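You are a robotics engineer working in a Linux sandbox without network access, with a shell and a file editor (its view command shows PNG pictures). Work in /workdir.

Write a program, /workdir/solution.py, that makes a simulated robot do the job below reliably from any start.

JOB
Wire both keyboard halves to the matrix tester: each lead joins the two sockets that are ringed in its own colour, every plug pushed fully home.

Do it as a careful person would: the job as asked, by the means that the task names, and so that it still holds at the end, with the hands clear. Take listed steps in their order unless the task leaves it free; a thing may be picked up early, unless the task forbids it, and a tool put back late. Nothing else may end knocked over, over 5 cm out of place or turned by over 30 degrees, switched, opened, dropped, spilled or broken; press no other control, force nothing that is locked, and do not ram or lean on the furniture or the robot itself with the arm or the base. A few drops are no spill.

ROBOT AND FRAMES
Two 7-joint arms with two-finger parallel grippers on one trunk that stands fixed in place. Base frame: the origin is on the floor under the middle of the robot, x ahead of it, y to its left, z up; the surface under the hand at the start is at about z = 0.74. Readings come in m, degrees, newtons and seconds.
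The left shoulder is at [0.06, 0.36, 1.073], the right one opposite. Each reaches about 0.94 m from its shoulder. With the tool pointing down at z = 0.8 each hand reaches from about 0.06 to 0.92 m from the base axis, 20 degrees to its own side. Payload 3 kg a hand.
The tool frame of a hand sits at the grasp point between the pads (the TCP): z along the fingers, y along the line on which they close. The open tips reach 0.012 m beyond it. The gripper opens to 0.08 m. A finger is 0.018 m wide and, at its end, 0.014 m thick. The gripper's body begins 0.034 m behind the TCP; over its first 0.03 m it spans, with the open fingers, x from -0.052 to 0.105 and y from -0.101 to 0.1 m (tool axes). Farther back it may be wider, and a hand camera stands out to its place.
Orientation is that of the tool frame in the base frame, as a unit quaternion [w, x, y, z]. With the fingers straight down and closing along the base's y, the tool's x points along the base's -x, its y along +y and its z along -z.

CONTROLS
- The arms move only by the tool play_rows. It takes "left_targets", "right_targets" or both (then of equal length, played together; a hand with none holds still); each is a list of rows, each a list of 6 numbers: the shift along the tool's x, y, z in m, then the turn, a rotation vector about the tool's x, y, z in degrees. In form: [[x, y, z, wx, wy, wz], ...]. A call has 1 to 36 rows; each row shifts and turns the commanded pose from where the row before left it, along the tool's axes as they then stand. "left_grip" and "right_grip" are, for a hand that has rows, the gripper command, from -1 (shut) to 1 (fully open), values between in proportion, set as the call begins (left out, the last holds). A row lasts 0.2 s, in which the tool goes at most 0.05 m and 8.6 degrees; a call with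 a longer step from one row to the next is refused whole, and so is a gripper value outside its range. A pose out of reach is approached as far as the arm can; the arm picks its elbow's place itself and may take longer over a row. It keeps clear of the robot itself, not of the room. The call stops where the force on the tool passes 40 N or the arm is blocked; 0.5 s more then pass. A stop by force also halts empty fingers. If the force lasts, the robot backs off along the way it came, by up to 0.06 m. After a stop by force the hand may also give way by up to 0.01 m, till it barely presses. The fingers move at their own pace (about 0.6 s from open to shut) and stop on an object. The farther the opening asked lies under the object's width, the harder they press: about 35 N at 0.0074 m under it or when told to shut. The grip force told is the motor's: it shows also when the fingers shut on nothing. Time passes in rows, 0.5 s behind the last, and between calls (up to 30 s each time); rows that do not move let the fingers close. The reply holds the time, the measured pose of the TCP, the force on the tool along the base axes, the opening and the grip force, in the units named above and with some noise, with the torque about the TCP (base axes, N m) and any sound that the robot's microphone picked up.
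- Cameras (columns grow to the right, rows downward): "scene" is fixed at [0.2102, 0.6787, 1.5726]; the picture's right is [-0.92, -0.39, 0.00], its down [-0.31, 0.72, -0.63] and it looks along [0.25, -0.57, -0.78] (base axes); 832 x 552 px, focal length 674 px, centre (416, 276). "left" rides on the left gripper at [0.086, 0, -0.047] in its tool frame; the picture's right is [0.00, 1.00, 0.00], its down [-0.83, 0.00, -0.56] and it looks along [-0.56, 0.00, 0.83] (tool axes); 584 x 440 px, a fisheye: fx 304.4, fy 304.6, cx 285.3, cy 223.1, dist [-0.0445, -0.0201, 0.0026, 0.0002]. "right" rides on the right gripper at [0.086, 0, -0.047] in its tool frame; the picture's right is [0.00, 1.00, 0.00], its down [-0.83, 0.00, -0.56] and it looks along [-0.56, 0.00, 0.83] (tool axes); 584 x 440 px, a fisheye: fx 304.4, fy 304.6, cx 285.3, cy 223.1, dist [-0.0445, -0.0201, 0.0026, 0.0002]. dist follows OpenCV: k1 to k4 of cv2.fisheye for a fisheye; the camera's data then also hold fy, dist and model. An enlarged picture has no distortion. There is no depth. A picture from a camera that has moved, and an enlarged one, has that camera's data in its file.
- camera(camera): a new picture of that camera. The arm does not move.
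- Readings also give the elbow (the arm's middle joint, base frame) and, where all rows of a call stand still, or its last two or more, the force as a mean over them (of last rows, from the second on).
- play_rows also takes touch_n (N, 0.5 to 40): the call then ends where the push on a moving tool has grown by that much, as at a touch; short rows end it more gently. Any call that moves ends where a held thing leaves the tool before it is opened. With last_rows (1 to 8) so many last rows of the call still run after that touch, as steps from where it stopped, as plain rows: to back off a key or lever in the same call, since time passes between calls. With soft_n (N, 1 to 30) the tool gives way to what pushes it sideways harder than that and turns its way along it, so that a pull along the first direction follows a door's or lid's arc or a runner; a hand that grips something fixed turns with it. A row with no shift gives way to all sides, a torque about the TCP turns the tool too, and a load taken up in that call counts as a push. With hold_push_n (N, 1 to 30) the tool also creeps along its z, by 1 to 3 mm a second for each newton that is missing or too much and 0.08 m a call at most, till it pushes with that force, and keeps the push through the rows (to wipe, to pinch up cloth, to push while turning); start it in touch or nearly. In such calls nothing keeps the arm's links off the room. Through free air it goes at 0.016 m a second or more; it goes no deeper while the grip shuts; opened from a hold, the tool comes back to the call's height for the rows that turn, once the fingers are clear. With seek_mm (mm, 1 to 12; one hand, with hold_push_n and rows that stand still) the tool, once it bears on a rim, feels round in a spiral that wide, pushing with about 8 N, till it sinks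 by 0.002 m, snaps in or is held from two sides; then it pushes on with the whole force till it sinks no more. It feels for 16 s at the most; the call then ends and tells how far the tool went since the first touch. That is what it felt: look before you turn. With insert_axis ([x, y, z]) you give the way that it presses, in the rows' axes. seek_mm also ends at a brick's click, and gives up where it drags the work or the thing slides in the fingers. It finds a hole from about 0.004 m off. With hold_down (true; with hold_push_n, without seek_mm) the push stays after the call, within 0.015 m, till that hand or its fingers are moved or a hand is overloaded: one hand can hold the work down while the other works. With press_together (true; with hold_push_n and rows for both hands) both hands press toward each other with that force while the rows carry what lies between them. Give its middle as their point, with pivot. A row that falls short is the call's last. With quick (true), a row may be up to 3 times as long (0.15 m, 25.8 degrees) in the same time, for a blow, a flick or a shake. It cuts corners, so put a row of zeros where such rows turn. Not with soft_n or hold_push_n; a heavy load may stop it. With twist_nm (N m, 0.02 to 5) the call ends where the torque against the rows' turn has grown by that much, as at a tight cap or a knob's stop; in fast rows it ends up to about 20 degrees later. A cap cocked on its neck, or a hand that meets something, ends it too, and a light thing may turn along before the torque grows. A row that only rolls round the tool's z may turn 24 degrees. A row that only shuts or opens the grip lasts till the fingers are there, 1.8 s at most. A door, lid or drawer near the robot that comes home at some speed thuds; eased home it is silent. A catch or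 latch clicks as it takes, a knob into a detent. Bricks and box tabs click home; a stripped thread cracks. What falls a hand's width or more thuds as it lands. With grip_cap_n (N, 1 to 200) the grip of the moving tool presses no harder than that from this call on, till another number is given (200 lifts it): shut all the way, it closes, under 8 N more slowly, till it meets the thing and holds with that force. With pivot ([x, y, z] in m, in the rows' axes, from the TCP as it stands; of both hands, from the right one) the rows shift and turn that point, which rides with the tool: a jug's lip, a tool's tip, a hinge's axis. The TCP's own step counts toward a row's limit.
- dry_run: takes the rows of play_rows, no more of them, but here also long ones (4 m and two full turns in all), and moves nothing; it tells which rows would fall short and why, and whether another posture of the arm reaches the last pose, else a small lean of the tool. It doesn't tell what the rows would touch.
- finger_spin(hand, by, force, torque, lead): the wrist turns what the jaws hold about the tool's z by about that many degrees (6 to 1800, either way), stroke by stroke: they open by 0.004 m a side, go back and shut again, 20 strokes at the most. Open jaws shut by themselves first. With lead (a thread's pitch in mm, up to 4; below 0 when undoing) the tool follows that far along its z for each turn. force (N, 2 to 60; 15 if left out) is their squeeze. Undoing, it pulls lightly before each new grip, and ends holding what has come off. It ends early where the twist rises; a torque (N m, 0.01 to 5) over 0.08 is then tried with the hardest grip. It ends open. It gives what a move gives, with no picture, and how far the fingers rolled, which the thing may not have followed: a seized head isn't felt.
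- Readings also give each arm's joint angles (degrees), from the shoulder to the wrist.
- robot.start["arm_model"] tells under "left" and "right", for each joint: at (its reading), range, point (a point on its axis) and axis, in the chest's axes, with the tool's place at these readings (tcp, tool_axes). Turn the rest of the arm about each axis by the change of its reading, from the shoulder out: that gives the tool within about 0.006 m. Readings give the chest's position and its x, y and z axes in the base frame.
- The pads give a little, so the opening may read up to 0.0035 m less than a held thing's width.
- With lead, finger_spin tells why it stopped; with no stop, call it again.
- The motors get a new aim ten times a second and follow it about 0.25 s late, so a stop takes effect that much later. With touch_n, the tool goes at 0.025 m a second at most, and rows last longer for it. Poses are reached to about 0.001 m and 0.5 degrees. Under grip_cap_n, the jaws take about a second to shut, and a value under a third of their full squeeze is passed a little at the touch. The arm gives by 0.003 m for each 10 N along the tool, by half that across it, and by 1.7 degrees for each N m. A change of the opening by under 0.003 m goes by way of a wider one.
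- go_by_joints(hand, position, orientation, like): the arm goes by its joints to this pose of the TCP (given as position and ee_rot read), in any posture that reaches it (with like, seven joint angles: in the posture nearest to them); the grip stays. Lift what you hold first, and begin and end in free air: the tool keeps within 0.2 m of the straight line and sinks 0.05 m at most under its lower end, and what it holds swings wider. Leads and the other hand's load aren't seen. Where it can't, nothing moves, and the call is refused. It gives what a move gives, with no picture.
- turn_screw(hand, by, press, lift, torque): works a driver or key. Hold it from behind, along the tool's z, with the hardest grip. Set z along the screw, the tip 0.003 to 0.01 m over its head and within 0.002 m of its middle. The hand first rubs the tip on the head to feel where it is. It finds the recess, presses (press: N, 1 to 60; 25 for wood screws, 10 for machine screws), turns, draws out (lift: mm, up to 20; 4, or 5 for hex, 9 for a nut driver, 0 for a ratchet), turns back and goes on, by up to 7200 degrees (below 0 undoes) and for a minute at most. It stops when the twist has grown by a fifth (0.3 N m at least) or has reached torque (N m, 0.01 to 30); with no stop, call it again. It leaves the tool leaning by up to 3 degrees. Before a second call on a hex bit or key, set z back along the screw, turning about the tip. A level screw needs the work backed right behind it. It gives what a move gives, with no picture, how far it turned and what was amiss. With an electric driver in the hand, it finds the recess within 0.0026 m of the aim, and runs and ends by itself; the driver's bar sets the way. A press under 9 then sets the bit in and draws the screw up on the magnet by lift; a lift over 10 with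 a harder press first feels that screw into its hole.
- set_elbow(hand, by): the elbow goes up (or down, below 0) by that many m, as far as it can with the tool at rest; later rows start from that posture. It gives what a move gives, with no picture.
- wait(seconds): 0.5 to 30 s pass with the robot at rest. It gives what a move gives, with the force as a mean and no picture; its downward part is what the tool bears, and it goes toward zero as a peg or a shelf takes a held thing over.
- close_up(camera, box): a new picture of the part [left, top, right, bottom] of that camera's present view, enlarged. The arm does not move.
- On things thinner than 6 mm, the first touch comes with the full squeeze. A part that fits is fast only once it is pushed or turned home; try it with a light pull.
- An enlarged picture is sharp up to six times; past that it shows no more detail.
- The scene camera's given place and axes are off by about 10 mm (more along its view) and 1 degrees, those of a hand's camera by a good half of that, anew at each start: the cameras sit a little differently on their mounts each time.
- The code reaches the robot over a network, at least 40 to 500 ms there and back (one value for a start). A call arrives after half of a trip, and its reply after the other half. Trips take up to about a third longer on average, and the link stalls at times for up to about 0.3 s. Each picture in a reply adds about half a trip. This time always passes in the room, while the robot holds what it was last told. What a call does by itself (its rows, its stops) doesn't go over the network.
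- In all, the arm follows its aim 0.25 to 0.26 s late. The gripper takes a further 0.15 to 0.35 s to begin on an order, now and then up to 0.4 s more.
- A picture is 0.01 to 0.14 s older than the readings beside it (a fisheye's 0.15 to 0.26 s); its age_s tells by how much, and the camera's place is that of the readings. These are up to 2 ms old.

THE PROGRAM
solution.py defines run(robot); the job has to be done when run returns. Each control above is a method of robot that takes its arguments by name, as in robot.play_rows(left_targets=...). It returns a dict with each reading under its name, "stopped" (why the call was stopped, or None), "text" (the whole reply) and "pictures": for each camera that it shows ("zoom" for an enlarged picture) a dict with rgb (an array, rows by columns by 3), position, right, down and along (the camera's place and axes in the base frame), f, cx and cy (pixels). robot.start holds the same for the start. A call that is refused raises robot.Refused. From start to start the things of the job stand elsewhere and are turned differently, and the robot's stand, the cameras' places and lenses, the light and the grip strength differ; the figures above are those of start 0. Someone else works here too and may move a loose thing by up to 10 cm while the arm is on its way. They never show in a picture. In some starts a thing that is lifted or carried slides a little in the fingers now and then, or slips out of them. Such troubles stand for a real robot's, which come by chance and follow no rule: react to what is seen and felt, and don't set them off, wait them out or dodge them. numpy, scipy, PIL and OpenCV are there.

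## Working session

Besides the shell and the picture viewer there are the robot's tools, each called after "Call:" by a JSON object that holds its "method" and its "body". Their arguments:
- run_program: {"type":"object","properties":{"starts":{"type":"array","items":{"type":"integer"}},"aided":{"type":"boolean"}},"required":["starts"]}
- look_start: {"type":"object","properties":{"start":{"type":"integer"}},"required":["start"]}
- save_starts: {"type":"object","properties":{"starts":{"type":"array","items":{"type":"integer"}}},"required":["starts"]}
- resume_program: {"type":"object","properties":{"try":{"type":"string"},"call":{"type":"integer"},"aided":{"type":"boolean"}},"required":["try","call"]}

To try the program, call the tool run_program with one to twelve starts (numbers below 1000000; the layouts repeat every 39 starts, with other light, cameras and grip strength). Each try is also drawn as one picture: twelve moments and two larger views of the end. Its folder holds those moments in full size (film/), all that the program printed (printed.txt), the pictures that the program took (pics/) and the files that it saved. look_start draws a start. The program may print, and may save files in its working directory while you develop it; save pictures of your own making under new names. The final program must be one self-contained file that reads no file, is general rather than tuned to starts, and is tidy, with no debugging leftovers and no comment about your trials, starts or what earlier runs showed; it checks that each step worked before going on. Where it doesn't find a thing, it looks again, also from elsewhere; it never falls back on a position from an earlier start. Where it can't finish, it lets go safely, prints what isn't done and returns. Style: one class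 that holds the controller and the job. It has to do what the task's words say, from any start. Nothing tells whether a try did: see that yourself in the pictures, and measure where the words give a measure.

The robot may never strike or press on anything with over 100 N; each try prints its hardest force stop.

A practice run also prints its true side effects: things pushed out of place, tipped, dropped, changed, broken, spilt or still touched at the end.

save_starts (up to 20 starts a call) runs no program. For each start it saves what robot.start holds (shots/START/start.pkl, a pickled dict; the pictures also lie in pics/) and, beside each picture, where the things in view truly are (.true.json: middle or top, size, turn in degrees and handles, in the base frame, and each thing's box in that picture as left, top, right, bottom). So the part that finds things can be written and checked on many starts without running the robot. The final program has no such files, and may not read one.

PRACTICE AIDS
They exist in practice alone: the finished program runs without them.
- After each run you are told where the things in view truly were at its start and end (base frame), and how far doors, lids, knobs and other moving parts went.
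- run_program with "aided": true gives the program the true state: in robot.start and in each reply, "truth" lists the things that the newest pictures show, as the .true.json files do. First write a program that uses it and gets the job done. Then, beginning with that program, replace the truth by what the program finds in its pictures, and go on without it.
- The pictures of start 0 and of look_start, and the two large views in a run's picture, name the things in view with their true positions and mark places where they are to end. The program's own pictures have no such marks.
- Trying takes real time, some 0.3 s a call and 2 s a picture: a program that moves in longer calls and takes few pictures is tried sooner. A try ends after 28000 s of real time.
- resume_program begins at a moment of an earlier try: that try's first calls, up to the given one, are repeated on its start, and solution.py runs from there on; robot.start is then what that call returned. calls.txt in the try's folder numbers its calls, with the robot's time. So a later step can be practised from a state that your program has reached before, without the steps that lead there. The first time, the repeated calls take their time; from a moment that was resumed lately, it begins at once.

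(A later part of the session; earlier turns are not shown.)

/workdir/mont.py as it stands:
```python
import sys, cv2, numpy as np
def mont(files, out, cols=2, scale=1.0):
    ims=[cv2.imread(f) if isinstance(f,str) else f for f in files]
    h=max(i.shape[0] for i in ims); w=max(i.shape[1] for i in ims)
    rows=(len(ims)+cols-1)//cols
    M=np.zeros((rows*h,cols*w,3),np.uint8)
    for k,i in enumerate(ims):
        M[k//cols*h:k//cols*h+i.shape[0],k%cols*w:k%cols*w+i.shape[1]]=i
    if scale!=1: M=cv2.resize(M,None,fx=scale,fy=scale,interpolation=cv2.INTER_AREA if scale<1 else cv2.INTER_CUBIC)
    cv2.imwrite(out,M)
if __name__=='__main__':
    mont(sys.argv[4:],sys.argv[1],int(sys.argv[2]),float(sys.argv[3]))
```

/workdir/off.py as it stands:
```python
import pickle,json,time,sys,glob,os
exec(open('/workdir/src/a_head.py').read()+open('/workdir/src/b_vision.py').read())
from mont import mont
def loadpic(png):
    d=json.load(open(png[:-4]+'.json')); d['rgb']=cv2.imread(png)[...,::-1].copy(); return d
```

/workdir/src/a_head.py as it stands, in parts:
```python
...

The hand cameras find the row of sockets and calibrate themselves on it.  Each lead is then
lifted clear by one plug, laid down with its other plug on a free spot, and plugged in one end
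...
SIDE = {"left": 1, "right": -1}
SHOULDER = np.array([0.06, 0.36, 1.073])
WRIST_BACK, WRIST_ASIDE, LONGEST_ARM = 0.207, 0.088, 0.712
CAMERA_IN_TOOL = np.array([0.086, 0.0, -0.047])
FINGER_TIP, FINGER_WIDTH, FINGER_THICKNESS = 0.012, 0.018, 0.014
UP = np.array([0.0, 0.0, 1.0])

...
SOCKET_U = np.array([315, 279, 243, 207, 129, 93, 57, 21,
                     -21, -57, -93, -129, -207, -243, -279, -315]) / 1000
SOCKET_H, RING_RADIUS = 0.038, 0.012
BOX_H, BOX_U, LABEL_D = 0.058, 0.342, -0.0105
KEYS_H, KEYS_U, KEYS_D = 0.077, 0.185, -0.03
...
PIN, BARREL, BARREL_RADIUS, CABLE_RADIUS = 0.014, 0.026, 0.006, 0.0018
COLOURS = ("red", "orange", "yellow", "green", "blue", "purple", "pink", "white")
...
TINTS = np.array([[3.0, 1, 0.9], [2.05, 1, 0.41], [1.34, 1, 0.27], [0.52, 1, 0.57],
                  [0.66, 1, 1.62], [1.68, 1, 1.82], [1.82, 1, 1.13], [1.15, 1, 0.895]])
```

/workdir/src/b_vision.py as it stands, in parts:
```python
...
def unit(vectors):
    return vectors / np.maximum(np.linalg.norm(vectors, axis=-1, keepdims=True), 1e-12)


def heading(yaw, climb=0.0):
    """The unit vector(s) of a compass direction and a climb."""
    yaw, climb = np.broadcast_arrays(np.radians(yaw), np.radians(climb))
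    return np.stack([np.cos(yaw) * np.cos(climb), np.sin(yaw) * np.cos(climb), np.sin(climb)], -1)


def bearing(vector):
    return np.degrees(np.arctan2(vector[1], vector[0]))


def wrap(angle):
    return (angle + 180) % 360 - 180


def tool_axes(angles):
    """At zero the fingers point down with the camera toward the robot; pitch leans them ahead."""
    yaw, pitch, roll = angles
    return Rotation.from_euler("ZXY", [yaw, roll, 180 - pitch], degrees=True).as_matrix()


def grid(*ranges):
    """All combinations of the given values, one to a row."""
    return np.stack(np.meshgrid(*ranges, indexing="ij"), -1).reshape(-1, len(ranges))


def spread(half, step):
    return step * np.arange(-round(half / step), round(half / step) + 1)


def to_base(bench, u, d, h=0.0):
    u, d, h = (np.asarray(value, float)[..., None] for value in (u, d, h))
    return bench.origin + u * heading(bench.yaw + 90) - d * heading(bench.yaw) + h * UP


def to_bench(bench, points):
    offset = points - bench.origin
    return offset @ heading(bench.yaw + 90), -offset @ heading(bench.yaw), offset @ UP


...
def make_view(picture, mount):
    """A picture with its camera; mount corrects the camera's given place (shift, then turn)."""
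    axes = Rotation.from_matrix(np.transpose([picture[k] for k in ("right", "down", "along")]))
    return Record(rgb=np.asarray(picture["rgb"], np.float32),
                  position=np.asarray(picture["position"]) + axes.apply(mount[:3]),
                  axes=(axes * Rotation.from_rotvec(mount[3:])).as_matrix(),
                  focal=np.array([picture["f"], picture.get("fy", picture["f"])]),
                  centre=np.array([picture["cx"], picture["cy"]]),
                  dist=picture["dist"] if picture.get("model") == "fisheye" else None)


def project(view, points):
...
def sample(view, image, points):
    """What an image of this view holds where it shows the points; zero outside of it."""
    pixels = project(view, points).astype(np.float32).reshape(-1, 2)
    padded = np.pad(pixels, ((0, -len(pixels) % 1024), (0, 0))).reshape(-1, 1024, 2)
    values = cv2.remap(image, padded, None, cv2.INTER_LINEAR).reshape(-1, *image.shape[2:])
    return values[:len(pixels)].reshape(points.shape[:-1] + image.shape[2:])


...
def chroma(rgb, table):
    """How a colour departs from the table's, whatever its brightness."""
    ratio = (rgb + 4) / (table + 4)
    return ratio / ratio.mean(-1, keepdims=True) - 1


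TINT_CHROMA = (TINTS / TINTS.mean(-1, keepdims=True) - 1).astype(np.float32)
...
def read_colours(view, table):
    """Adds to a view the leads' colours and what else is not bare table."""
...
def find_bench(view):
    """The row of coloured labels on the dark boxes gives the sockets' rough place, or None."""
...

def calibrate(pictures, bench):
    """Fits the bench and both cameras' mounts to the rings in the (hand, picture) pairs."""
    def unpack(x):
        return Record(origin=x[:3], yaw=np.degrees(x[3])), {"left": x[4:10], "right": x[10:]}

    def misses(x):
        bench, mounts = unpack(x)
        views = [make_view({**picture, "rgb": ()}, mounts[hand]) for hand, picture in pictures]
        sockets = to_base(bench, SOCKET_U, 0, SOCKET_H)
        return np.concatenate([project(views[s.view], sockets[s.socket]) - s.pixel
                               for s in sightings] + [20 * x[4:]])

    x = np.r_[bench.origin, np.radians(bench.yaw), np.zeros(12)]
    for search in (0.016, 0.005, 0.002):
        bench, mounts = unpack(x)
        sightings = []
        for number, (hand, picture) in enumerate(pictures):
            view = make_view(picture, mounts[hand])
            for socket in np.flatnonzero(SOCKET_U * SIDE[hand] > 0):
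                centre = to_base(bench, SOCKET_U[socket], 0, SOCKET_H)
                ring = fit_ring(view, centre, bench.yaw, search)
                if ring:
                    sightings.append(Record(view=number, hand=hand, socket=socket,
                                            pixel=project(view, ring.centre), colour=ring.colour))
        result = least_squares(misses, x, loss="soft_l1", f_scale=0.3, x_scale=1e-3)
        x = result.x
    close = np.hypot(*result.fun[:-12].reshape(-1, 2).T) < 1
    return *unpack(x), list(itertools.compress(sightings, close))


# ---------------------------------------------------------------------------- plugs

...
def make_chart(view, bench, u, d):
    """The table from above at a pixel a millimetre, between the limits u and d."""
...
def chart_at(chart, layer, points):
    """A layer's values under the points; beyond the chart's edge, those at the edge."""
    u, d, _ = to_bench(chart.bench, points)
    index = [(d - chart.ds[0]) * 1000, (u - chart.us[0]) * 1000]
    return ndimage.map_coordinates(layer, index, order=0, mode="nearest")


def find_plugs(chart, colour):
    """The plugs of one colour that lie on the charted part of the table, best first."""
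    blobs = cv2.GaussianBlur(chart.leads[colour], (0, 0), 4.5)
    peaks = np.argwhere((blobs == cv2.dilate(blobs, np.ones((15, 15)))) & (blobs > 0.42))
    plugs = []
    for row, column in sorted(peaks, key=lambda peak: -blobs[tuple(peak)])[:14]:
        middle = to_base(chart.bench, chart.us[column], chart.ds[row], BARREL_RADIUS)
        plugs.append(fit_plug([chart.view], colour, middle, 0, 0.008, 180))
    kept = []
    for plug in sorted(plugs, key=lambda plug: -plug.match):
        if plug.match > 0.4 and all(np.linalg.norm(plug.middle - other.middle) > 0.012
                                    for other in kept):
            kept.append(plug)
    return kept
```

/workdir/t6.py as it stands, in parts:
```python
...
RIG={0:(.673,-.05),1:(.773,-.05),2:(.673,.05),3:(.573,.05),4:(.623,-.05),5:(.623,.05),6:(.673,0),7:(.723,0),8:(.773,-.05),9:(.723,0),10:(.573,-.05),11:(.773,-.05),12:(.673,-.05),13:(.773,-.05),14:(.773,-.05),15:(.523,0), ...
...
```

```bash
cd /workdir && python3 - <<'EOF'
s=open('src/b_vision.py').read()
a=s.index('def calibrate('); b=s.index('# ---------------------------------------------------------------------------- plugs')
s=s[:a]+'''def calibrate(pictures, bench, socket_u):
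    """Fits the bench and a camera's mount to the rings at socket_u in that camera's pictures.
    Also gives the colours in which each ring was seen."""
    def unpack(x):
        bench = Record(origin=x[:3], yaw=np.degrees(x[3]))
        return (bench, to_base(bench, socket_u, 0, SOCKET_H),
                [make_view(picture, x[4:]) for picture in pictures])

    def misses(x):
        _, centres, views = unpack(x)
        expected = np.array([project(view, centres) for view in views])
        return np.r_[(expected[seen] - pixels).ravel(), 20 * x[4:]]

    x = np.r_[bench.origin, np.radians(bench.yaw), np.zeros(6)]
    for search in (0.016, 0.005, 0.002):
        bench, centres, views = unpack(x)
        rings = [[fit_ring(view, centre, bench.yaw, search) for centre in centres]
                 for view in views]
        seen = np.array([[ring is not None for ring in row] for row in rings])
        pixels = np.reshape([project(view, ring.centre) for view, row in zip(views, rings)
                             for ring in row if ring], (-1, 2))
        result = least_squares(misses, x, loss="soft_l1", f_scale=0.3, x_scale=1e-3)
        x = result.x
    seen[seen.copy()] = np.hypot(*result.fun[:-6].reshape(-1, 2).T) < 1
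    colours = [[rings[row][column].colour for row in np.flatnonzero(seen[:, column])]
               for column in range(len(socket_u))]
    return unpack(x)[0], x[4:], colours


'''+s[b:]
s=s.replace('rgb=np.asarray(picture["rgb"], np.float32),','rgb=picture["rgb"],')
s=s.replace('if plug.match > 0.4 and','if plug.match > PLUG_MATCH and')
open('src/b_vision.py','w').write(s)
s=open('off.py').read().replace("[...,::-1].copy()","[...,::-1].astype(np.float32)")
open('off.py','w').write(s)
s=open('src/a_head.py').read()
s=s.replace('''[1.15, 1, 0.895]])
''','''[1.15, 1, 0.895]])
PLUG_MATCH = 0.63

# The way of working.
OPENING, GRIP_BEHIND_NOSE = 0.019, 0.015
TRAVEL_H, HANG_H, STANDOFF = 0.10, 0.40, 0.036
TAIL_REACH = 0.305
# The TCP while a hanging lead is laid down: (distance from where its tail lands, height).
LAYING = [(0.08, HANG_H), (0.12, 0.30), (0.20, 0.24), (0.27, 0.17), (0.32, 0.11)]
# Looks at the rings: the camera's (bearing, dip, distance) and the tool's (yaw, pitch).
RING_LOOKS = [(0, 45, 0.25, 0, 0), (30, 55, 0.22, 75, -10), (0, 35, 0.2, 0, 25),
              (0, 40, 0.17, 0, 10), (-30, 55, 0.22, -75, -10), (0, 55, 0.22, 0, -20)]
BETWEEN_FINGERS = [215, 290, 355, 430]
''')
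s=s.replace('The hand cameras find the row of sockets and calibrate themselves on it.','Each hand camera finds the row of sockets and calibrates itself on it.')
open('src/a_head.py','w').write(s)
EOF
cat > src/c_plan.py <<'EOF'


# ---------------------------------------------------------------------------- planning

def make_rows(start, poses, step, turn=8.0):
    """Rows that lead from the start through the poses in straight lines."""
    path = [start]
    for pose in poses:
        change = pose - path[-1]
        count = np.ceil(max(np.linalg.norm(change[:3]) / step, np.abs(change[3:]).sum() / turn))
        path.extend(np.linspace(path[-1], pose, max(int(count), 1) + 1)[1:])
    rows = []
    for before, after in zip(path, path[1:]):
        back = tool_axes(before[3:]).T
        spin = Rotation.from_matrix(back @ tool_axes(after[3:])).as_rotvec(degrees=True)
        rows.append(np.r_[back @ (after - before)[:3], spin].tolist())
    return rows


def shifted(pose, shift):
    return np.r_[pose[:3] + shift, pose[3:]]


def look_pose(camera, yaw, pitch):
    """The pose that puts the hand's camera at the given place."""
    return np.r_[camera - tool_axes((yaw, pitch, 0)) @ CAMERA_IN_TOOL, yaw, pitch, 0]


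def strain(hand, pose):
    """How awkward a pose is for an arm: zero if easy, infinite if surely out of reach."""
    fingers = tool_axes(pose[3:])[:, 2]
    arm = pose[:3] - WRIST_BACK * fingers - SHOULDER * [1, SIDE[hand], 1]
    outward = unit(arm * [1, 1, 0])
    length = np.linalg.norm(arm - WRIST_ASIDE * unit(outward - (outward @ fingers) * fingers))
    twist = abs(SIDE[hand] * (pose[3] - bearing(arm)) - WRIST_MIDDLE) - WRIST_RANGE
    if not SHORTEST_ARM < length < LONGEST_ARM or twist > 25:
        return np.inf
    return (150 * max(length - LONGEST_ARM + 0.025, 0) + 30 * max(SHORTEST_ARM + 0.06 - length, 0)
            + 0.1 * max(twist + 10, 0))


def gripper_room(bench, pose, seated_u):
    """How far the gripper's underside stays above the boxes and the plugs in them."""
    u, d, h = to_bench(bench, pose[:3] + UNDERSIDE @ tool_axes(pose[3:]).T)
    over_box = (np.abs(u) < BOX_U + 0.004) & (d < 0.004)
    over_keys = over_box & (np.abs(u) > KEYS_U) & (d < KEYS_D)
    over_plug = (np.abs(u[:, None] - seated_u) < 0.008).any(1) & (d < 0.04)
    return np.min(h - np.select([over_keys, over_box, over_plug],
                                [KEYS_H, BOX_H, SOCKET_H + BARREL_RADIUS], -np.inf))


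def clutter(chart, plug):
    """What else lies where the fingers take a plug: (a cable beside it, something in the way)."""
    def most(layer, sideways):
        spots = grid(np.arange(-0.013, 0.0095, 0.001), np.r_[-sideways, sideways])
        points = plug.middle + spots @ heading(plug.yaw + np.array([0, 90]))
        return chart_at(chart, layer, points).sum()

    others = np.delete(chart.leads, plug.colour, 0).max(0) > 0.5
    beside = np.arange(0.0105, 0.025, 0.001)
    return (most(others, np.arange(0.006, 0.025, 0.001)) + most(chart.taken, beside) > 12,
            most(chart.bulky, beside) > 25 or most(others, np.arange(0.0005, 0.004, 0.001)) > 16)


def grasp_pose(bench, plug, angles, over_cable):
    """The pose for taking a lying plug, and how far the fingertips then reach past its axis."""
    axes = tool_axes(angles)
    centre = plug.middle + (BARREL / 2 - GRIP_BEHIND_NOSE) * heading(plug.yaw, plug.climb)
    corner = np.abs(axes[2, :2]) @ [FINGER_WIDTH / 2, OPENING / 2 + FINGER_THICKNESS]
    floor = bench.origin[2] + (0.0038 if over_cable else 0.0006)
    depth = min(0.0048, (centre[2] - floor - corner) / -axes[2, 2])
    return np.r_[centre + (depth - FINGER_TIP) * axes[:, 2], angles], depth


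def socket_pose(bench, socket, pitch, standoff=0.0):
    """The pose that holds a plug in the usual way with its nose this far before the socket."""
    angles = (bench.yaw, pitch, 0)
    centre = socket.centre - (standoff + GRIP_BEHIND_NOSE) * heading(bench.yaw)
    return np.r_[centre + (0.0045 - FINGER_TIP) * tool_axes(angles)[:, 2], angles]


def grasps(bench, plug, socket, seated_u, over_cable=False):
    """The ways to take a lying plug to a socket, each with a cost."""
    lean = plug.climb if abs(plug.climb) > 5 else 0
    for hand, pitch in itertools.product(SIDE, (0, 5, 10, 14)):
        cost = (0.1 * pitch + 1.5 * (hand != socket.hand)
                + strain(hand, socket_pose(bench, socket, pitch, -0.004)))
        for yaw in plug.yaw + np.array([-360, 0, 360]) if cost < np.inf else ():
            for roll in (0, -4, 4, -8, 8):
                angles = (yaw, np.clip(pitch + lean, -12, 15), roll)
                pose, depth = grasp_pose(bench, plug, angles, over_cable)
                awkward = strain(hand, pose)
                if awkward == np.inf:
                    break
                if depth > 0.0014 and gripper_room(bench, pose, seated_u) > 0.0015:
                    yield Record(hand=hand, pose=pose, plug=plug, socket=socket, pitch=pitch,
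                                 cost=cost + awkward + 800 * (0.0048 - depth)
                                 + 0.03 * max(abs(yaw - bench.yaw) - 150, 0))
                    break


def best_grasp(*arguments):
    return min(grasps(*arguments), key=lambda grasp: grasp.cost, default=None)


def best_landing(chart, socket, seated_u):
    """Where to lay the tail of a lead that goes into this socket first, with a cost."""
    bench = chart.bench
    others = (np.delete(chart.leads, socket.colour, 0).max(0) > 0.5).astype(np.uint8)
    own = cv2.dilate(chart.leads[socket.colour], np.ones((9, 9))) > 0.3
    to_cable = ndimage.distance_transform_edt(1 - others) / 1000
    to_bulk = ndimage.distance_transform_edt((chart.bulky == 0) | own) / 1000
    start = socket.centre - (STANDOFF + GRIP_BEHIND_NOSE) * heading(bench.yaw)
    start[2] = bench.origin[2] + BARREL_RADIUS
    best = Record(cost=np.inf)
    for yaw in bench.yaw + 180 + spread(88, 2):
        tail, landing = (start + reach * heading(yaw) for reach in (TAIL_REACH, TAIL_REACH + 0.03))
        u, d, _ = to_bench(bench, landing)
        if abs(u) > BOX_U + 0.11 or not 0.07 < d < 0.27:
            continue
        around = tail + grid(*[spread(0.015, 0.0075)] * 2, [0])
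        cost = (100 * np.maximum(0.032 - chart_at(chart, to_cable, around), 0).mean()
                + 400 * np.maximum(0.04 - chart_at(chart, to_bulk, around), 0).mean())
        for aside in (-0.02, 0.02) if cost < best.cost else ():
            plug = Record(middle=tail + aside * heading(bench.yaw), yaw=wrap(yaw), climb=0)
            grasp = best_grasp(bench, plug, socket.mate, seated_u)
            cost += min(grasp.cost, 10) / 2 if grasp else 6
        if cost < best.cost:
            best = Record(cost=cost, point=landing, yaw=wrap(yaw + 180))
    return best
EOF
python3 - <<'EOF'
s=open('/workdir/src/a_head.py').read()
s=s.replace('''WRIST_BACK, WRIST_ASIDE, LONGEST_ARM = 0.207, 0.088, 0.712
''','''WRIST_BACK, WRIST_ASIDE, SHORTEST_ARM, LONGEST_ARM = 0.207, 0.088, 0.22, 0.712
WRIST_MIDDLE, WRIST_RANGE = -45, 164
''')
s=s.replace('''UP = np.array''','''# Points on the palm, the block before it, the camera and the fingers, in the tool frame.
UNDERSIDE = np.array(
    [(x, y, -0.034) for x in (-0.022, 0.022) for y in np.linspace(-0.102, 0.102, 35)]
    + [(x, y, -0.046) for x in (-0.052, -0.04) for y in (-0.022, 0, 0.022)]
    + [(x, y, -0.036) for x in (0.07, 0.112) for y in (-0.016, 0.016)]
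    + [(x, side * y, z) for x in (-0.009, 0.009) for side in (-1, 1)
       for y, z in ((0.01, 0.012), (0.024, 0.012), (0.026, -0.006), (0.037, -0.025))])
UP = np.array''')
open('/workdir/src/a_head.py','w').write(s)
EOF
cat > src/d_job.py <<'EOF'


# ---------------------------------------------------------------------------- the job

class Setback(Exception):
    """A step did not work out."""


class Wiring:
    """The controller and the job."""

    def __init__(self, robot):
        self.robot = robot
        self.readings = dict(robot.start)
        self.aim = {hand: np.zeros(6) for hand in SIDE}
        self.aim = {hand: self.pose(hand) for hand in SIDE}
        self.mount = {hand: np.zeros(6) for hand in SIDE}
        self.table = {}
        self.bench = None
        self.sockets = []
        self.at_work = None
        self.holding = False
        self.letdowns = []

    # ------------------------------------------------------------------------ moving and seeing

    def call(self, control, **arguments):
        reply = getattr(self.robot, control)(**arguments)
        self.readings.update(reply)
        return reply

    def pose(self, hand):
        """The measured pose, with its yaw counted the way the wrist has turned."""
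        w, x, y, z = self.readings[hand + "_ee_rot"]
        yaw, roll, lean = Rotation.from_quat([x, y, z, w]).as_euler("ZXY", degrees=True)
        near = self.aim[hand][3:]
        return np.r_[self.readings[hand + "_position"],
                     near + wrap(np.array([yaw, 180 - lean, roll]) - near)]

    def play(self, hand, *poses, step=0.04, still=0, opening=None, **guard):
        """Moves through the poses; tells whether that ended without a stop."""
        rows = make_rows(self.aim[hand], poses, step) + [[0.0] * 6] * still
        if opening is not None:
            guard[hand + "_grip"] = opening / 0.04 - 1
        start, self.aim[hand] = self.aim[hand], poses[-1]
        for first in range(0, len(rows), 36):
            reply = self.call("play_rows", **{hand + "_targets": rows[first:first + 36]}, **guard)
            if reply["stopped"]:
                self.aim[hand] = (start + poses[-1]) / 2
                self.aim[hand] = self.pose(hand)
                return False
        return True

    def move(self, hand, *poses, **options):
        """Moves through free air, and checks that the hand got there with what it holds."""
        free = self.play(hand, *poses, **options)
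        miss = np.abs(self.pose(hand) - poses[-1])
        if not free or miss[:3].max() > 0.008 or miss[3:].max() > 4:
            self.aim[hand] = self.pose(hand)
            raise Setback(f"the {hand} hand did not get there: {self.readings['stopped']}")
        if self.holding and self.readings[hand + "_width"] < BARREL_RADIUS:
            raise Setback("the plug has left the fingers")

    def steer(self, hand, pose, **options):
        """A short move that also makes up for the arm's present error."""
        return self.play(hand, self.aim[hand] + pose - self.pose(hand), **options)

    def grip(self, hand, opening):
        self.play(hand, self.aim[hand], opening=opening)
        return self.readings[hand + "_width"]

    def reaches(self, hand, *poses):
        rows = make_rows(self.aim[hand], poses, 0.2, 30)
        return "fall short" not in self.robot.dry_run(**{hand + "_targets": rows})["text"]

    def at_height(self, pose, height):
        return np.r_[pose[:2], self.bench.origin[2] + height, pose[3:]]

    def use(self, hand):
        """Gets the other hand out of this one's way."""
        for other, side in SIDE.items():
            if other != hand and self.at_work != hand:
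                self.move(other, PARKED * [1, side, 1, 1, 1, 1])
        self.at_work = hand

    def picture(self, hand, box=None):
        if box:
            picture = self.call("close_up", camera=hand, box=box)["pictures"]["zoom"]
        else:
            picture = self.call("camera", camera=hand)["pictures"][hand]
        return {**picture, "rgb": np.asarray(picture["rgb"], np.float32)}

    def view(self, hand, box=None):
        return read_colours(make_view(self.picture(hand, box), self.mount[hand]), self.table[hand])

    # ------------------------------------------------------------------------ finding the sockets

    def find_sockets(self):
        benches, seen = [], []
        for hand, side in SIDE.items():
            socket_u = SOCKET_U[SOCKET_U * side > 0]
            for x, y in ((0.45, 0.15), (0.6, 0.1), (0.35, 0.2), (0.55, 0.3)):
                self.use(hand)
                self.move(hand, np.array([x, y * side, 1.05, 0, 0, 0]), still=1, opening=0.08)
                bench = find_bench(make_view(self.picture(hand), self.mount[hand]))
                if bench:
                    bench, colours = self.calibrate_hand(hand, bench, socket_u)
                    if min(map(len, colours)) >= 3:
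                        break
            else:
                raise Setback(f"the {hand} sockets were not found")
            benches.append(bench)
            seen += [chroma(np.median(colour, 0), self.table[hand]) for colour in colours]
            self.sockets += [Record(hand=hand, u=u, centre=to_base(bench, u, 0, SOCKET_H),
                                    seated=False) for u in socket_u]
        left, right = (to_base(bench, side * BOX_U / 2, 0)
                       for bench, side in zip(benches, SIDE.values()))
        self.bench = Record(origin=(left + right) / 2, yaw=bearing(left - right) - 90)
        unlike = np.linalg.norm(np.array(seen)[:, None] - np.repeat(TINT_CHROMA, 2, 0), axis=-1)
        for socket, column in zip(self.sockets, linear_sum_assignment(unlike ** 2)[1]):
            socket.colour = column // 2
        for socket, other in itertools.permutations(self.sockets, 2):
            if socket.colour == other.colour:
                socket.mate = other

    def calibrate_hand(self, hand, bench, socket_u):
        middle = to_base(bench, socket_u.mean(), 0, SOCKET_H)
        pictures = []
        for way, dip, distance, yaw, pitch in RING_LOOKS:
            camera = middle - distance * heading(bench.yaw + way, -dip)
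            self.move(hand, look_pose(camera, bench.yaw + yaw, pitch), still=2)
            pictures.append(self.picture(hand))
        bench, self.mount[hand], colours = calibrate(pictures, bench, socket_u)
        view = make_view(pictures[-1], self.mount[hand])
        spots = grid(socket_u.mean() + spread(0.12, 0.004), np.arange(0.03, 0.2, 0.004))
        self.table[hand] = np.median(sample(view, view.rgb, to_base(bench, *spots.T)), 0)
        return bench, colours

    # ------------------------------------------------------------------------ choosing a plug

    def seated_u(self):
        return np.array([socket.u for socket in self.sockets if socket.seated])

    def survey(self, hand, u):
        """Looks down on the table before the boxes."""
        self.use(hand)
        camera = to_base(self.bench, u * SIDE[hand], 0.17, 0.32)
        self.move(hand, look_pose(camera, self.bench.yaw, -20), still=1, opening=0.08)
        limits = sorted(SIDE[hand] * (u + np.array([-0.36, 0.38])))
        return make_chart(self.view(hand), self.bench, limits, (0.004, 0.33))

    def loose_plugs(self, chart, colour):
        """The plugs of a colour on the chart, but for those that are in their sockets."""
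        taken = [project(chart.view, socket.centre - BARREL / 2 * heading(self.bench.yaw))
                 for socket in self.sockets if socket.seated and socket.colour == colour]
        return [plug for plug in find_plugs(chart, colour)
                if all(np.linalg.norm(project(chart.view, plug.middle) - pixel) > 20
                       for pixel in taken)]

    def choose(self, chart, sockets):
        """The grasps that would fill one of the sockets, best first."""
        choices = []
        for colour in {socket.colour for socket in sockets}:
            plugs = self.loose_plugs(chart, colour)
            lane = chart.ds @ chart.leads[colour].sum(1) / (chart.leads[colour].sum() + 1)
            for socket in (socket for socket in sockets if plugs and socket.colour == colour):
                landing = None if socket.mate.seated else best_landing(chart, socket,
                                                                       self.seated_u())
                for plug in plugs:
                    cable, blocked = clutter(chart, plug)
                    letdowns = sum(np.linalg.norm(plug.middle - spot) < 0.01
                                   for spot in self.letdowns)
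                    grasp = best_grasp(self.bench, plug, socket, self.seated_u(), cable)
                    if grasp and not blocked and letdowns < 2:
                        grasp.landing = landing
                        grasp.cost += 40 * lane + 4 * letdowns + (landing.cost if landing else 0)
                        choices.append(grasp)
        return sorted(choices, key=lambda grasp: grasp.cost)

    # ------------------------------------------------------------------------ picking and carrying

    def pick(self, grasp):
        """Takes a lying plug after two closer looks; tells how it sits in the tool frame."""
        hand, plug = grasp.hand, grasp.plug
        self.letdowns.append(plug.middle)
        self.use(hand)
        above = self.at_height(grasp.pose, TRAVEL_H)
        if not self.reaches(hand, above, grasp.pose):
            raise Setback("the plug is out of reach")
        self.move(hand, above, still=1, opening=OPENING)
        views = [self.view(hand)]
        plug = fit_plug(views, plug.colour, plug.middle, plug.yaw, 0.012, 30)
        u, d, _ = to_bench(self.bench, plug.middle)
        chart = make_chart(views[0], self.bench, (u - 0.04, u + 0.04), (d - 0.04, d + 0.04))
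        cable, blocked = clutter(chart, plug)
        if blocked:
            raise Setback("something is in the fingers' way")
        self.move(hand, shifted(self.regrasp(grasp, plug, cable), 0.03 * UP), still=1)
        views.append(self.view(hand))
        plug = fit_plug(views, plug.colour, plug.middle, plug.yaw, 0.002, 10)
        pose = self.regrasp(grasp, plug, cable)
        self.steer(hand, shifted(pose, 0.014 * UP))
        free = self.steer(hand, pose, step=0.005, touch_n=4)
        if free and abs(self.pose(hand)[2] - pose[2]) > 0.0005:
            self.steer(hand, pose, step=0.005, touch_n=4)
        if self.pose(hand)[2] > pose[2] + 0.003:
            raise Setback("the hand met something on its way down")
        width = self.grip(hand, 0)
        if not 0.009 < width < 0.0128:
            raise Setback(f"the fingers did not close on the plug alone ({width} m)")
        self.holding = True
        pose = self.pose(hand)
        nose = (plug.middle + BARREL / 2 * heading(plug.yaw, plug.climb) - pose[:3])
        return Record(colour=plug.colour, nose=nose @ tool_axes(pose[3:]) * [1, 0, 1],
                      pitch=pose[4] - plug.climb)

    def regrasp(self, grasp, plug, cable):
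        """The pose nearest to a planned grasp, for the plug as it is now seen."""
        poses = [other.pose for other in grasps(self.bench, plug, grasp.socket, self.seated_u(),
                                                cable) if other.hand == grasp.hand]
        poses = [pose for pose in poses if abs(pose[3] - grasp.pose[3]) < 60]
        if plug.match < PLUG_MATCH or not poses:
            raise Setback("the plug can't be taken as it was planned")
        return min(poses, key=lambda pose: np.abs(pose - grasp.pose)[4:].sum())

    def carry(self, hand, held, socket, landing):
        """Brings the held plug before its socket; a free tail is laid down on the way."""
        before = socket_pose(self.bench, socket, held.pitch, STANDOFF)
        self.move(hand, shifted(self.aim[hand], 0.012 * UP), step=0.01)
        if landing:
            path = [np.r_[landing.point + reach * heading(landing.yaw)
                          + (height - BARREL_RADIUS) * UP, landing.yaw, held.pitch, 0]
                    for reach, height in LAYING]
            self.move(hand, self.at_height(self.aim[hand], TRAVEL_H), path[0], step=0.025, still=4)
            self.move(hand, *path[1:], self.at_height(before, TRAVEL_H), before, step=0.02, still=1)
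        else:
            slack = 0.02 * unit((socket.mate.centre - self.aim[hand][:3]) * [1, 1, 0])
            self.move(hand, self.at_height(shifted(self.aim[hand], slack), TRAVEL_H),
                      self.at_height(before, TRAVEL_H), before, step=0.025, still=1)

    # ------------------------------------------------------------------------ plugging in

    def held_pose(self, held, nose):
        """The pose that puts the held plug's nose at a point, square to the boxes."""
        angles = (self.bench.yaw, held.pitch, 0)
        return np.r_[nose - tool_axes(angles) @ held.nose, angles]

    def push(self, hand):
        return -np.dot(self.readings[hand + "_force"], heading(self.bench.yaw))

    def insert(self, hand, held, socket):
        ahead = heading(self.bench.yaw)
        for aside, up in ((0, 0), (0, 0.002), (0, -0.002), (0.002, 0), (-0.002, 0)):
            self.steer(hand, self.held_pose(held, socket.centre - STANDOFF * ahead), still=1)
            view = self.view(hand, BETWEEN_FINGERS)
            ring = fit_ring(view, socket.centre, self.bench.yaw, 0.003)
            hole = (ring or socket).centre + aside * heading(self.bench.yaw + 90) + up * UP
            home = self.held_pose(held, hole)
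            for _ in range(2):
                self.steer(hand, shifted(home, -(PIN + 0.003) * ahead), step=0.01)
            entered = self.steer(hand, shifted(home, -(PIN - 0.004) * ahead), step=0.002, still=2,
                                 touch_n=7)
            if entered and self.push(hand) < 6.5:
                self.press_home(hand, home, socket)
                return
            self.steer(hand, shifted(home, -(PIN + 0.005) * ahead), step=0.005)
        raise Setback("the plug does not go in")

    def press_home(self, hand, home, socket):
        """Pushes the held plug till it bears on the socket, and lets go of it."""
        ahead = heading(self.bench.yaw)
        gap = (home - self.pose(hand))[:3] @ ahead
        self.play(hand, shifted(self.aim[hand], (gap + 0.006) * ahead), step=0.003, still=2)
        gap = (home - self.pose(hand))[:3] @ ahead
        socket.seated = gap < 0.003 and self.push(hand) > 10
        self.play(hand, shifted(self.aim[hand], -max(self.push(hand) - 2, 0) / 3300 * ahead),
                  step=0.003)
        if not socket.seated:
            raise Setback("the plug did not go home")
        self.holding = False
        self.grip(hand, OPENING)
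        self.move(hand, self.at_height(self.aim[hand], TRAVEL_H))

    def let_go(self):
        """Lays down what the hand at work may hold, and lifts that hand clear."""
        hand = self.at_work
        if self.holding and self.readings[hand + "_width"] > BARREL_RADIUS:
            u, d, h = to_bench(self.bench, self.aim[hand][:3])
            spot = np.r_[to_base(self.bench, u, np.clip(d, 0.14, 0.22), h), self.aim[hand][3:]]
            self.play(hand, spot, self.at_height(spot, 0.05), step=0.02)
            self.play(hand, self.at_height(spot, 0.02), touch_n=4)
        self.holding = False
        self.grip(hand, OPENING)
        if self.aim[hand][2] < self.bench.origin[2] + TRAVEL_H:
            self.play(hand, self.at_height(self.aim[hand], TRAVEL_H))

    # ------------------------------------------------------------------------ the whole

    def wire_one(self, hand):
        sockets = [socket for socket in self.sockets if socket.hand == hand and not socket.seated]
        sockets = [socket for socket in sockets if socket.mate.seated] or sockets
        choices = self.choose(self.survey(hand, 0.2), sockets)
        if not choices:
            raise Setback("no plug can be taken")
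        grasp = choices[0]
        held = self.pick(grasp)
        self.carry(grasp.hand, held, grasp.socket, grasp.landing)
        self.insert(grasp.hand, held, grasp.socket)

    def work(self):
        self.find_sockets()
        for hand in SIDE:
            setbacks = 0
            while setbacks < 4 and not all(socket.seated for socket in self.sockets
                                           if socket.hand == hand):
                try:
                    self.wire_one(hand)
                except Setback as setback:
                    print(setback)
                    setbacks += 1
                    self.let_go()
            self.inspect(hand)
        self.use(None)

    def inspect(self, hand):
        self.use(hand)
        for u in (0.075, 0.261):
            camera = to_base(self.bench, u * SIDE[hand], 0.13, 0.17)
            self.move(hand, look_pose(camera, self.bench.yaw, 0), still=1, opening=0.08)
            self.view(hand)


def run(robot):
    Wiring(robot).work()
EOF
python3 - <<'EOF'
s=open('/workdir/src/a_head.py').read()
s=s.replace('''OPENING, GRIP_BEHIND_NOSE''','''PARKED = np.array([0.42, 0.47, 1.08, 0, 0, 0])
OPENING, GRIP_BEHIND_NOSE''')
open('/workdir/src/a_head.py','w').write(s)
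EOF
cat > src/z_dev.py <<'EOF'


# ---- development logging
import time, pickle, traceback, sys
np.set_printoptions(suppress=True, precision=4, linewidth=200)
_LOG = open("log.txt", "w", buffering=1)
_T0 = time.time()
_N = [0]
_W = [None]
def log(*a):
    print(*a, file=_LOG)
def _short(v):
    if isinstance(v, Record):
        return "{" + " ".join(f"{k}={_short(x)}" for k, x in vars(v).items() if k not in ("mate", "view", "leads", "taken", "bulky", "points", "us", "ds", "rgb", "bare", "bench", "axes", "focal", "dist")) + "}"
    if isinstance(v, (list, tuple)):
        return "[" + ", ".join(_short(x) for x in v[:3]) + ("...]" if len(v) > 3 else "]")
    if isinstance(v, (float, np.floating)):
        return "%.4g" % v
    if isinstance(v, np.ndarray):
        return "(" + " ".join("%.4f" % x if abs(x) < 2 else "%.1f" % x for x in v.ravel()[:8]) + ")"
    return str(v)[:60]
def _call(self, control, **arguments):
    reply = getattr(self.robot, control)(**arguments)
    self.readings.update(reply)
    _N[0] += 1
    h = next((k for k in SIDE if k + "_targets" in arguments), None)
    if h:
        log("  #%d t=%.0f/%.0f %s %d rows" % (_N[0], reply["time_s"], time.time() - _T0, h[0], len(arguments[h + "_targets"])), _short(self.pose(h)),
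            "err", np.round((self.pose(h) - self.aim[h]) * [1e3, 1e3, 1e3, 1, 1, 1], 1), "F", reply[h + "_force"], "w", reply[h + "_width"],
            *[f"{k}={v}" for k, v in arguments.items() if "targets" not in k], reply["stopped"] or "", reply.get("heard") or "")
    else:
        log("  #%d %s" % (_N[0], control), arguments)
        if "truth" in reply and _W[0] is not None:
            log("     truth", [(t["centre"], t.get("tilt")) for t in reply["truth"] if t["name"] == COLOURS[_W[0]] + " plug"])
        _STATE["pics"][_N[0]] = {h: self.pose(h) for h in SIDE}
    return reply
Wiring.call = _call
_reaches = Wiring.reaches
def _reaches2(self, hand, *poses):
    _N[0] += 1
    r = _reaches(self, hand, *poses)
    log("  #%d dry" % _N[0], r)
    return r
Wiring.reaches = _reaches2
_STATE = {"pics": {}, "events": []}
def _trace(owner, name, show=True):
    f = owner[name] if isinstance(owner, dict) else getattr(owner, name)
    def g(*a, **k):
        args = a if isinstance(owner, dict) else a[1:]
        if name == "pick": _W[0] = args[0].plug.colour
        if show: log(">", name, *[_short(x) for x in args])
        if name in ("insert", "pick"): _STATE["events"].append((name, _N[0], pickle.loads(pickle.dumps(args))))
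        t = time.process_time()
        try:
            r = f(*a, **k)
        except Setback as e:
            log("!!", name, e)
            raise
        if r is not None and name not in ("survey",): log("<", name, _short(r), "cpu %.1f" % (time.process_time() - t))
        if not isinstance(owner, dict):
            s = a[0]
            _STATE.update(mount=s.mount, table=s.table, bench=s.bench, sockets=s.sockets)
            pickle.dump(_STATE, open("state.pkl", "wb"))
            _STATE.setdefault("seated", {})[_N[0]] = [x.seated for x in s.sockets]
        return r
    if isinstance(owner, dict): owner[name] = g
    else: setattr(owner, name, g)
for _n in ("find_sockets", "calibrate_hand", "survey", "choose", "pick", "carry", "insert", "press_home", "let_go", "inspect", "rake", "unplug", "reseat", "check_grip", "take_seated"):
    if hasattr(Wiring, _n): _trace(Wiring, _n)
for _n in ("fit_held", "seat_gap"):
    if _n in globals(): _trace(globals(), _n, False)
_fp, _fr, _cl = fit_plug, fit_ring, clutter
def fit_plug(views, colour, middle, yaw, search, turn):
    r = _fp(views, colour, middle, yaw, search, turn)
    if turn < 180: log("    fit", _short(r))
    return r
def fit_ring(view, centre, yaw, search):
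    r = _fr(view, centre, yaw, search)
    if view.dist is None: log("    ring", r and np.round((r.centre - centre) * 1e3, 2))
    return r
def clutter(chart, plug):
    r = _cl(chart, plug)
    log("    clutter", COLOURS[plug.colour], _short(plug), r)
    return r
_run = run
def run(robot):
    try:
        _run(robot)
    except BaseException:
        log(traceback.format_exc())
        raise
    log("END real %.0f" % (time.time() - _T0))
EOF
cat > build.sh <<'EOF'
#!/bin/sh
cd /workdir
if [ "$1" = final ]; then cat src/a_head.py src/b_vision.py src/c_plan.py src/d_job.py > solution.py
else cat src/a_head.py src/b_vision.py src/c_plan.py src/d_job.py src/z_dev.py > solution.py; fi
python3 -m py_compile solution.py && wc -l solution.py
EOF
chmod +x build.sh; ./build.sh
sed -i "s#open('/workdir/src/b_vision.py').read())#open('/workdir/src/b_vision.py').read()+open('/workdir/src/c_plan.py').read()+open('/workdir/src/d_job.py').read())#" off.py
grep -h -i -A3 "dry" runs/00*/printed.txt | head -30; grep -h dry runs/00*/calls.txt | head -5
```

```text
912 solution.py
24 20.4 s dry_run
25 20.5 s dry_run
```

```bash
cd /workdir && cat > t12.py <<'EOF'
from off import *
from t6 import RIG
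import t7
ORD=[1,0,3,2,0,1,2,3,4,5,6,7,5,4,7,6]
def fake(st):
    d=pickle.load(open(f'shots/{st}/start.pkl','rb')); fx,cy=RIG[st]
    w=Wiring(Record(start=d)); w.bench=Record(origin=np.array([fx,cy,0.74]),yaw=0)
    w.sockets=[Record(hand='left' if u>0 else 'right',u=u,centre=to_base(w.bench,u,0,SOCKET_H),seated=False,colour=c) for u,c in zip(SOCKET_U,ORD)]
    for a,b in itertools.permutations(w.sockets,2):
        if a.colour==b.colour: a.mate=b
    return w,d
if __name__=='__main__':
  for st in range(20):
    w,d=fake(st); b=w.bench
    for h in SIDE:
        p=dict(d['pictures'][h]); p['rgb']=p['rgb'].astype(np.float32); v=make_view(p,np.zeros(6))
        P=to_base(b,SIDE[h]*np.linspace(0.02,0.4,40)[None],np.linspace(0.03,0.2,30)[:,None]); c=sample(v,v.rgb,P).reshape(-1,3); T=np.median(c[c.max(1)>20],0)
        read_colours(v,T); ch=make_chart(v,b,sorted((-0.16*SIDE[h],0.58*SIDE[h])),(0.004,0.33))
        t=time.time(); C=w.choose(ch,[s for s in w.sockets if s.hand==h])
        s=''; seen=set()
        for g in C:
            if g.plug.colour in seen: continue
            seen.add(g.plug.colour); u,dd,_=to_bench(b,g.plug.middle); lu,ld,_=to_bench(b,g.landing.point) if g.landing.cost<np.inf else (0,0,0)
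            s+=' | %s %.1f %s(%.0f,%.0f) y%.0f p%.0f r%.0f s%.0f L%.1f(%.0f,%.0f)'%(COLOURS[g.plug.colour][:2],g.cost,g.hand[0],u*100,dd*100,*g.pose[3:],g.socket.u*100,g.landing.cost,lu*100,ld*100)
        print(st,h[0],'%.0fs'%(time.time()-t),s)
EOF
python3 t12.py
```

```text
0 l 3s  | ye 1.4 l(41,5) y96 p0 r0 s21 L0.0(-11,17) | gr 3.6 l(41,11) y94 p0 r0 s24 L0.0(-7,18) | re 6.0 l(38,15) y90 p0 r0 s28 L0.0(-3,18)
0 r 4s  | pi 6.8 r(-36,14) y-102 p0 r0 s-32 L0.0(-1,19) | bl 7.0 r(-48,15) y-104 p0 r0 s-2 L2.5(27,22) | wh 7.6 r(-43,19) y-82 p0 r0 s-13 L1.5(-43,20) | pu 11.4 r(-0,24) y88 p0 r0 s-21 L1.6(6,25)
1 l 3s  | ye 4.0 l(39,9) y94 p5 r0 s6 L0.4(39,11) | re 6.6 l(38,16) y92 p0 r0 s28 L0.5(-2,20) | gr 11.7 l(36,23) y86 p0 r0 s24 L2.2(-3,25)
1 r 4s  | pi 3.0 r(-43,8) y-92 p0 r0 s-9 L0.0(-42,11) | bl 3.0 r(-51,2) y-84 p0 r0 s-2 L1.5(-34,15) | wh 7.3 r(-38,17) y-94 p0 r0 s-13 L0.0(-43,20) | pu 11.5 r(-33,24) y-80 p0 r0 s-6 L1.1(24,20)
2 l 3s  | ye 3.2 l(5,12) y-102 p0 r0 s6 L0.0(39,11) | re 4.8 l(28,17) y108 p0 r0 s13 L0.0(45,14) | or 9.2 l(2,24) y-88 p0 r0 s9 L0.0(42,11) | gr 10.3 l(44,25) y98 p0 r0 s2 L1.1(-29,18)
2 r 5s  | pi 4.8 r(-42,14) y-96 p0 r0 s-9 L0.0(-42,13) | bl 7.0 r(-5,14) y106 p0 r0 s-2 L3.4(-32,20) | wh 8.7 r(-43,22) y-84 p0 r0 s-28 L0.0(-2,27) | pu 11.4 r(1,19) y82 p0 r0 s-6 L2.7(-36,20)
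3 l 1s  | re 6.5 l(42,7) y92 p0 r0 s28 L3.9(-5,12) | ye 7.6 l(39,14) y92 p0 r0 s6 L2.1(38,13)
3 r 5s  | bl 2.1 r(-38,3) y-84 p0 r0 s-2 L0.2(28,20) | pi 5.4 r(1,17) y100 p0 r0 s-9 L0.0(-42,13) | pu 8.8 r(-15,26) y106 p0 r0 s-21 L0.1(6,25) | wh 9.1 r(-10,19) y90 p0 r0 s-13 L0.2(17,20)
4 l 0s 
4 r 4s  | pi 3.2 r(-46,3) y-76 p0 r0 s-32 L0.0(-0,17) | wh 4.0 r(-53,15) y-102 p0 r0 s-13 L0.0(-43,20) | bl 4.9 r(-30,17) y-104 p0 r0 s-24 L0.0(5,22)
5 l 2s  | ye 4.3 l(35,12) y98 p0 r0 s6 L0.5(38,15) | re 4.4 l(6,17) y-94 p0 r0 s28 L0.0(-4,14)
5 r 5s  | pi 8.4 r(-9,9) y86 p0 r-8 s-32 L2.1(1,11) | bl 8.8 r(-41,6) y-88 p0 r0 s-24 L4.8(8,12) | pu 10.7 r(-53,14) y-90 p0 r0 s-21 L5.3(12,12)
6 l 2s  | re 6.4 l(40,18) y96 p0 r0 s13 L0.1(45,14) | or 8.3 l(47,22) y86 p0 r0 s9 L0.1(42,11) | gr 11.9 l(-5,29) y-112 p0 r0 s24 L0.2(-3,25)
6 r 5s  | bl 4.7 r(-32,12) y-76 p0 r0 s-24 L0.1(4,23) | wh 5.7 r(-3,15) y96 p0 r0 s-13 L0.0(-44,19) | pu 10.2 r(-31,23) y-82 p0 r0 s-21 L0.0(9,21)
7 l 2s  | re 5.7 l(40,15) y92 p0 r0 s13 L0.0(-13,27) | or 8.9 l(43,25) y98 p0 r0 s9 L0.0(43,9) | gr 9.1 l(2,20) y-88 p0 r0 s24 L0.0(-1,27)
7 r 5s  | pi 4.0 r(-44,3) y-82 p0 r0 s-32 L0.0(-4,25) | wh 4.5 r(-4,13) y98 p0 r0 s-13 L0.0(-44,17) | bl 7.1 r(-34,16) y-88 p0 r0 s-2 L0.3(-34,14) | pu 10.6 r(-48,27) y-102 p0 r0 s-6 L1.5(23,22)
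8 l 3s  | re 5.7 l(37,12) y86 p0 r0 s28 L0.3(-4,17) | ye 6.8 l(43,3) y74 p5 r0 s6 L3.3(35,22) | or 11.1 l(7,25) y-88 p0 r0 s32 L1.9(6,27) | gr 12.1 l(39,17) y84 p10 r0 s2 L2.3(32,21)
8 r 3s  | pi 4.1 r(-38,10) y-88 p0 r0 s-9 L0.0(-41,17) | wh 7.7 r(-39,22) y-94 p0 r0 s-13 L0.0(-42,21) | pu 10.7 r(-36,30) y-98 p0 r0 s-6 L0.0(-37,18)
9 l 2s  | re 6.2 l(38,15) y88 p0 r0 s28 L0.0(-3,18) | gr 8.9 l(10,21) y-91 p0 r0 s24 L0.5(-7,18) | or 9.6 l(4,26) y-88 p0 r0 s9 L0.0(43,7)
9 r 5s  | bl 4.3 r(-11,14) y102 p0 r0 s-2 L0.5(-34,15) | wh 8.7 r(-39,21) y-88 p0 r0 s-13 L0.0(-44,19) | pu 9.4 r(-14,19) y58 p0 r0 s-6 L0.2(-38,15)
10 l 1s  | ye 6.4 l(44,8) y98 p0 r0 s21 L3.8(-12,10)
10 r 2s  | wh 6.2 r(-34,8) y-88 p0 r8 s-28 L1.4(5,10) | bl 8.8 r(-48,11) y-84 p0 r0 s-2 L4.1(31,10)
11 l 4s  | gr 8.3 l(3,16) y-96 p0 r0 s24 L2.6(-6,20) | or 9.1 l(6,28) y-92 p0 r0 s32 L0.0(6,27)
11 r 3s  | bl 4.6 r(-14,17) y112 p0 r0 s-2 L0.0(27,22) | wh 5.2 r(-48,14) y-88 p0 r0 s-13 L0.0(19,14) | pi 6.5 r(-5,12) y90 p0 r0 s-9 L0.0(22,17) | pu 9.8 r(-38,26) y-92 p0 r0 s-6 L0.0(24,20)
12 l 3s  | re 4.3 l(40,7) y88 p0 r0 s28 L1.1(-5,11) | ye 5.8 l(37,11) y84 p0 r0 s21 L0.4(-12,14) | gr 8.5 l(4,25) y-104 p0 r0 s24 L0.0(-1,27) | or 12.1 l(13,27) y-102 p0 r0 s9 L3.0(36,25)
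12 r 4s  | bl 4.3 r(-49,5) y-72 p0 r0 s-2 L0.1(27,21) | wh 6.1 r(-38,14) y-82 p0 r0 s-13 L0.0(-44,17) | pu 8.6 r(-50,20) y-82 p0 r0 s-6 L0.1(24,21)
13 l 3s  | re 6.8 l(37,18) y94 p0 r0 s28 L0.0(1,25) | gr 8.3 l(36,14) y92 p0 r0 s24 L3.3(-1,27)
13 r 4s  | pi 5.0 r(-9,12) y86 p0 r0 s-9 L0.0(18,25) | wh 7.6 r(-39,17) y-82 p0 r0 s-13 L0.0(15,24) | pu 10.2 r(-8,25) y90 p0 r0 s-6 L0.0(21,25)
14 l 2s  | re 4.5 l(40,15) y104 p0 r0 s28 L0.0(2,27) | gr 7.5 l(3,15) y-106 p0 r0 s24 L3.5(-4,23) | or 8.7 l(47,25) y90 p0 r0 s32 L0.0(6,27)
14 r 3s  | pi 3.0 r(-41,5) y-82 p0 r0 s-9 L0.0(22,18) | wh 6.6 r(-14,22) y104 p0 r0 s-13 L0.0(18,18) | bl 6.7 r(-6,17) y90 p0 r0 s-24 L0.1(4,23) | pu 10.3 r(-38,25) y-86 p0 r0 s-21 L0.0(8,23)
15 l 2s  | ye 3.9 l(38,11) y94 p0 r0 s6 L0.1(39,11)
15 r 2s  | bl 17.3 r(-49,5) y-90 p0 r0 s-2 L16.0(29,17)
16 l 2s  | re 5.5 l(27,16) y104 p0 r0 s13 L0.4(44,17) | or 8.1 l(3,17) y-78 p0 r0 s32 L0.0(2,22) | gr 11.4 l(36,19) y92 p0 r0 s24 L2.2(-3,25)
16 r 4s  | pi 5.0 r(-7,13) y89 p0 r0 s-32 L0.0(-2,21) | wh 6.1 r(-15,20) y108 p0 r0 s-28 L0.0(-1,25) | pu 11.6 r(-10,26) y88 p0 r0 s-6 L1.0(-35,22)
17 l 2s  | ye 5.5 l(34,12) y102 p0 r0 s21 L0.0(-5,27) | gr 8.9 l(42,23) y92 p0 r0 s24 L0.0(-1,27) | or 9.5 l(9,26) y-86 p0 r0 s9 L0.0(-16,27)
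17 r 4s  | pi 4.1 r(-46,10) y-92 p0 r0 s-9 L0.0(22,18) | wh 4.6 r(8,18) y106 p0 r0 s-13 L0.0(18,18) | bl 6.4 r(-42,15) y-90 p0 r0 s-24 L0.1(3,25) | pu 8.5 r(-15,20) y88 p0 r0 s-6 L0.3(25,19)
18 l 3s  | re 5.9 l(6,13) y-84 p0 r0 s28 L0.0(-2,21) | or 7.9 l(17,17) y-78 p0 r0 s32 L0.0(2,22) | gr 10.1 l(4,28) y-98 p0 r0 s24 L0.0(-7,17)
18 r 3s  | pi 3.9 r(-6,8) y102 p0 r-8 s-32 L0.0(1,14) | bl 4.3 r(-16,14) y102 p0 r0 s-2 L0.2(-34,14) | wh 5.7 r(-44,20) y-86 p0 r0 s-13 L0.0(-44,19)
19 l 4s  | re 5.8 l(9,15) y-100 p0 r0 s13 L0.0(44,19) | gr 7.2 l(10,19) y-106 p0 r0 s2 L1.2(-24,27) | or 10.1 l(2,27) y-92 p0 r0 s9 L0.8(-23,15)
19 r 4s  | pi 4.3 r(-33,12) y-101 p0 r0 s-32 L1.1(2,10) | bl 4.7 r(-51,12) y-104 p0 r0 s-24 L1.5(9,10) | wh 6.7 r(-36,19) y-92 p0 r0 s-13 L0.0(-44,19) | pu 11.5 r(-30,22) y-88 p0 r0 s-21 L2.5(12,10)
```

```bash
cd /workdir && python3 - <<'EOF'
s=open('src/c_plan.py').read()
s=s.replace('''    for yaw in bench.yaw + 180 + spread(88, 2):
''','''    for yaw in bench.yaw + 180 - np.sign(socket.mate.u - socket.u) * np.arange(30, 90, 2):
''')
open('src/c_plan.py','w').write(s)
EOF
./build.sh
```

```text
912 solution.py
```

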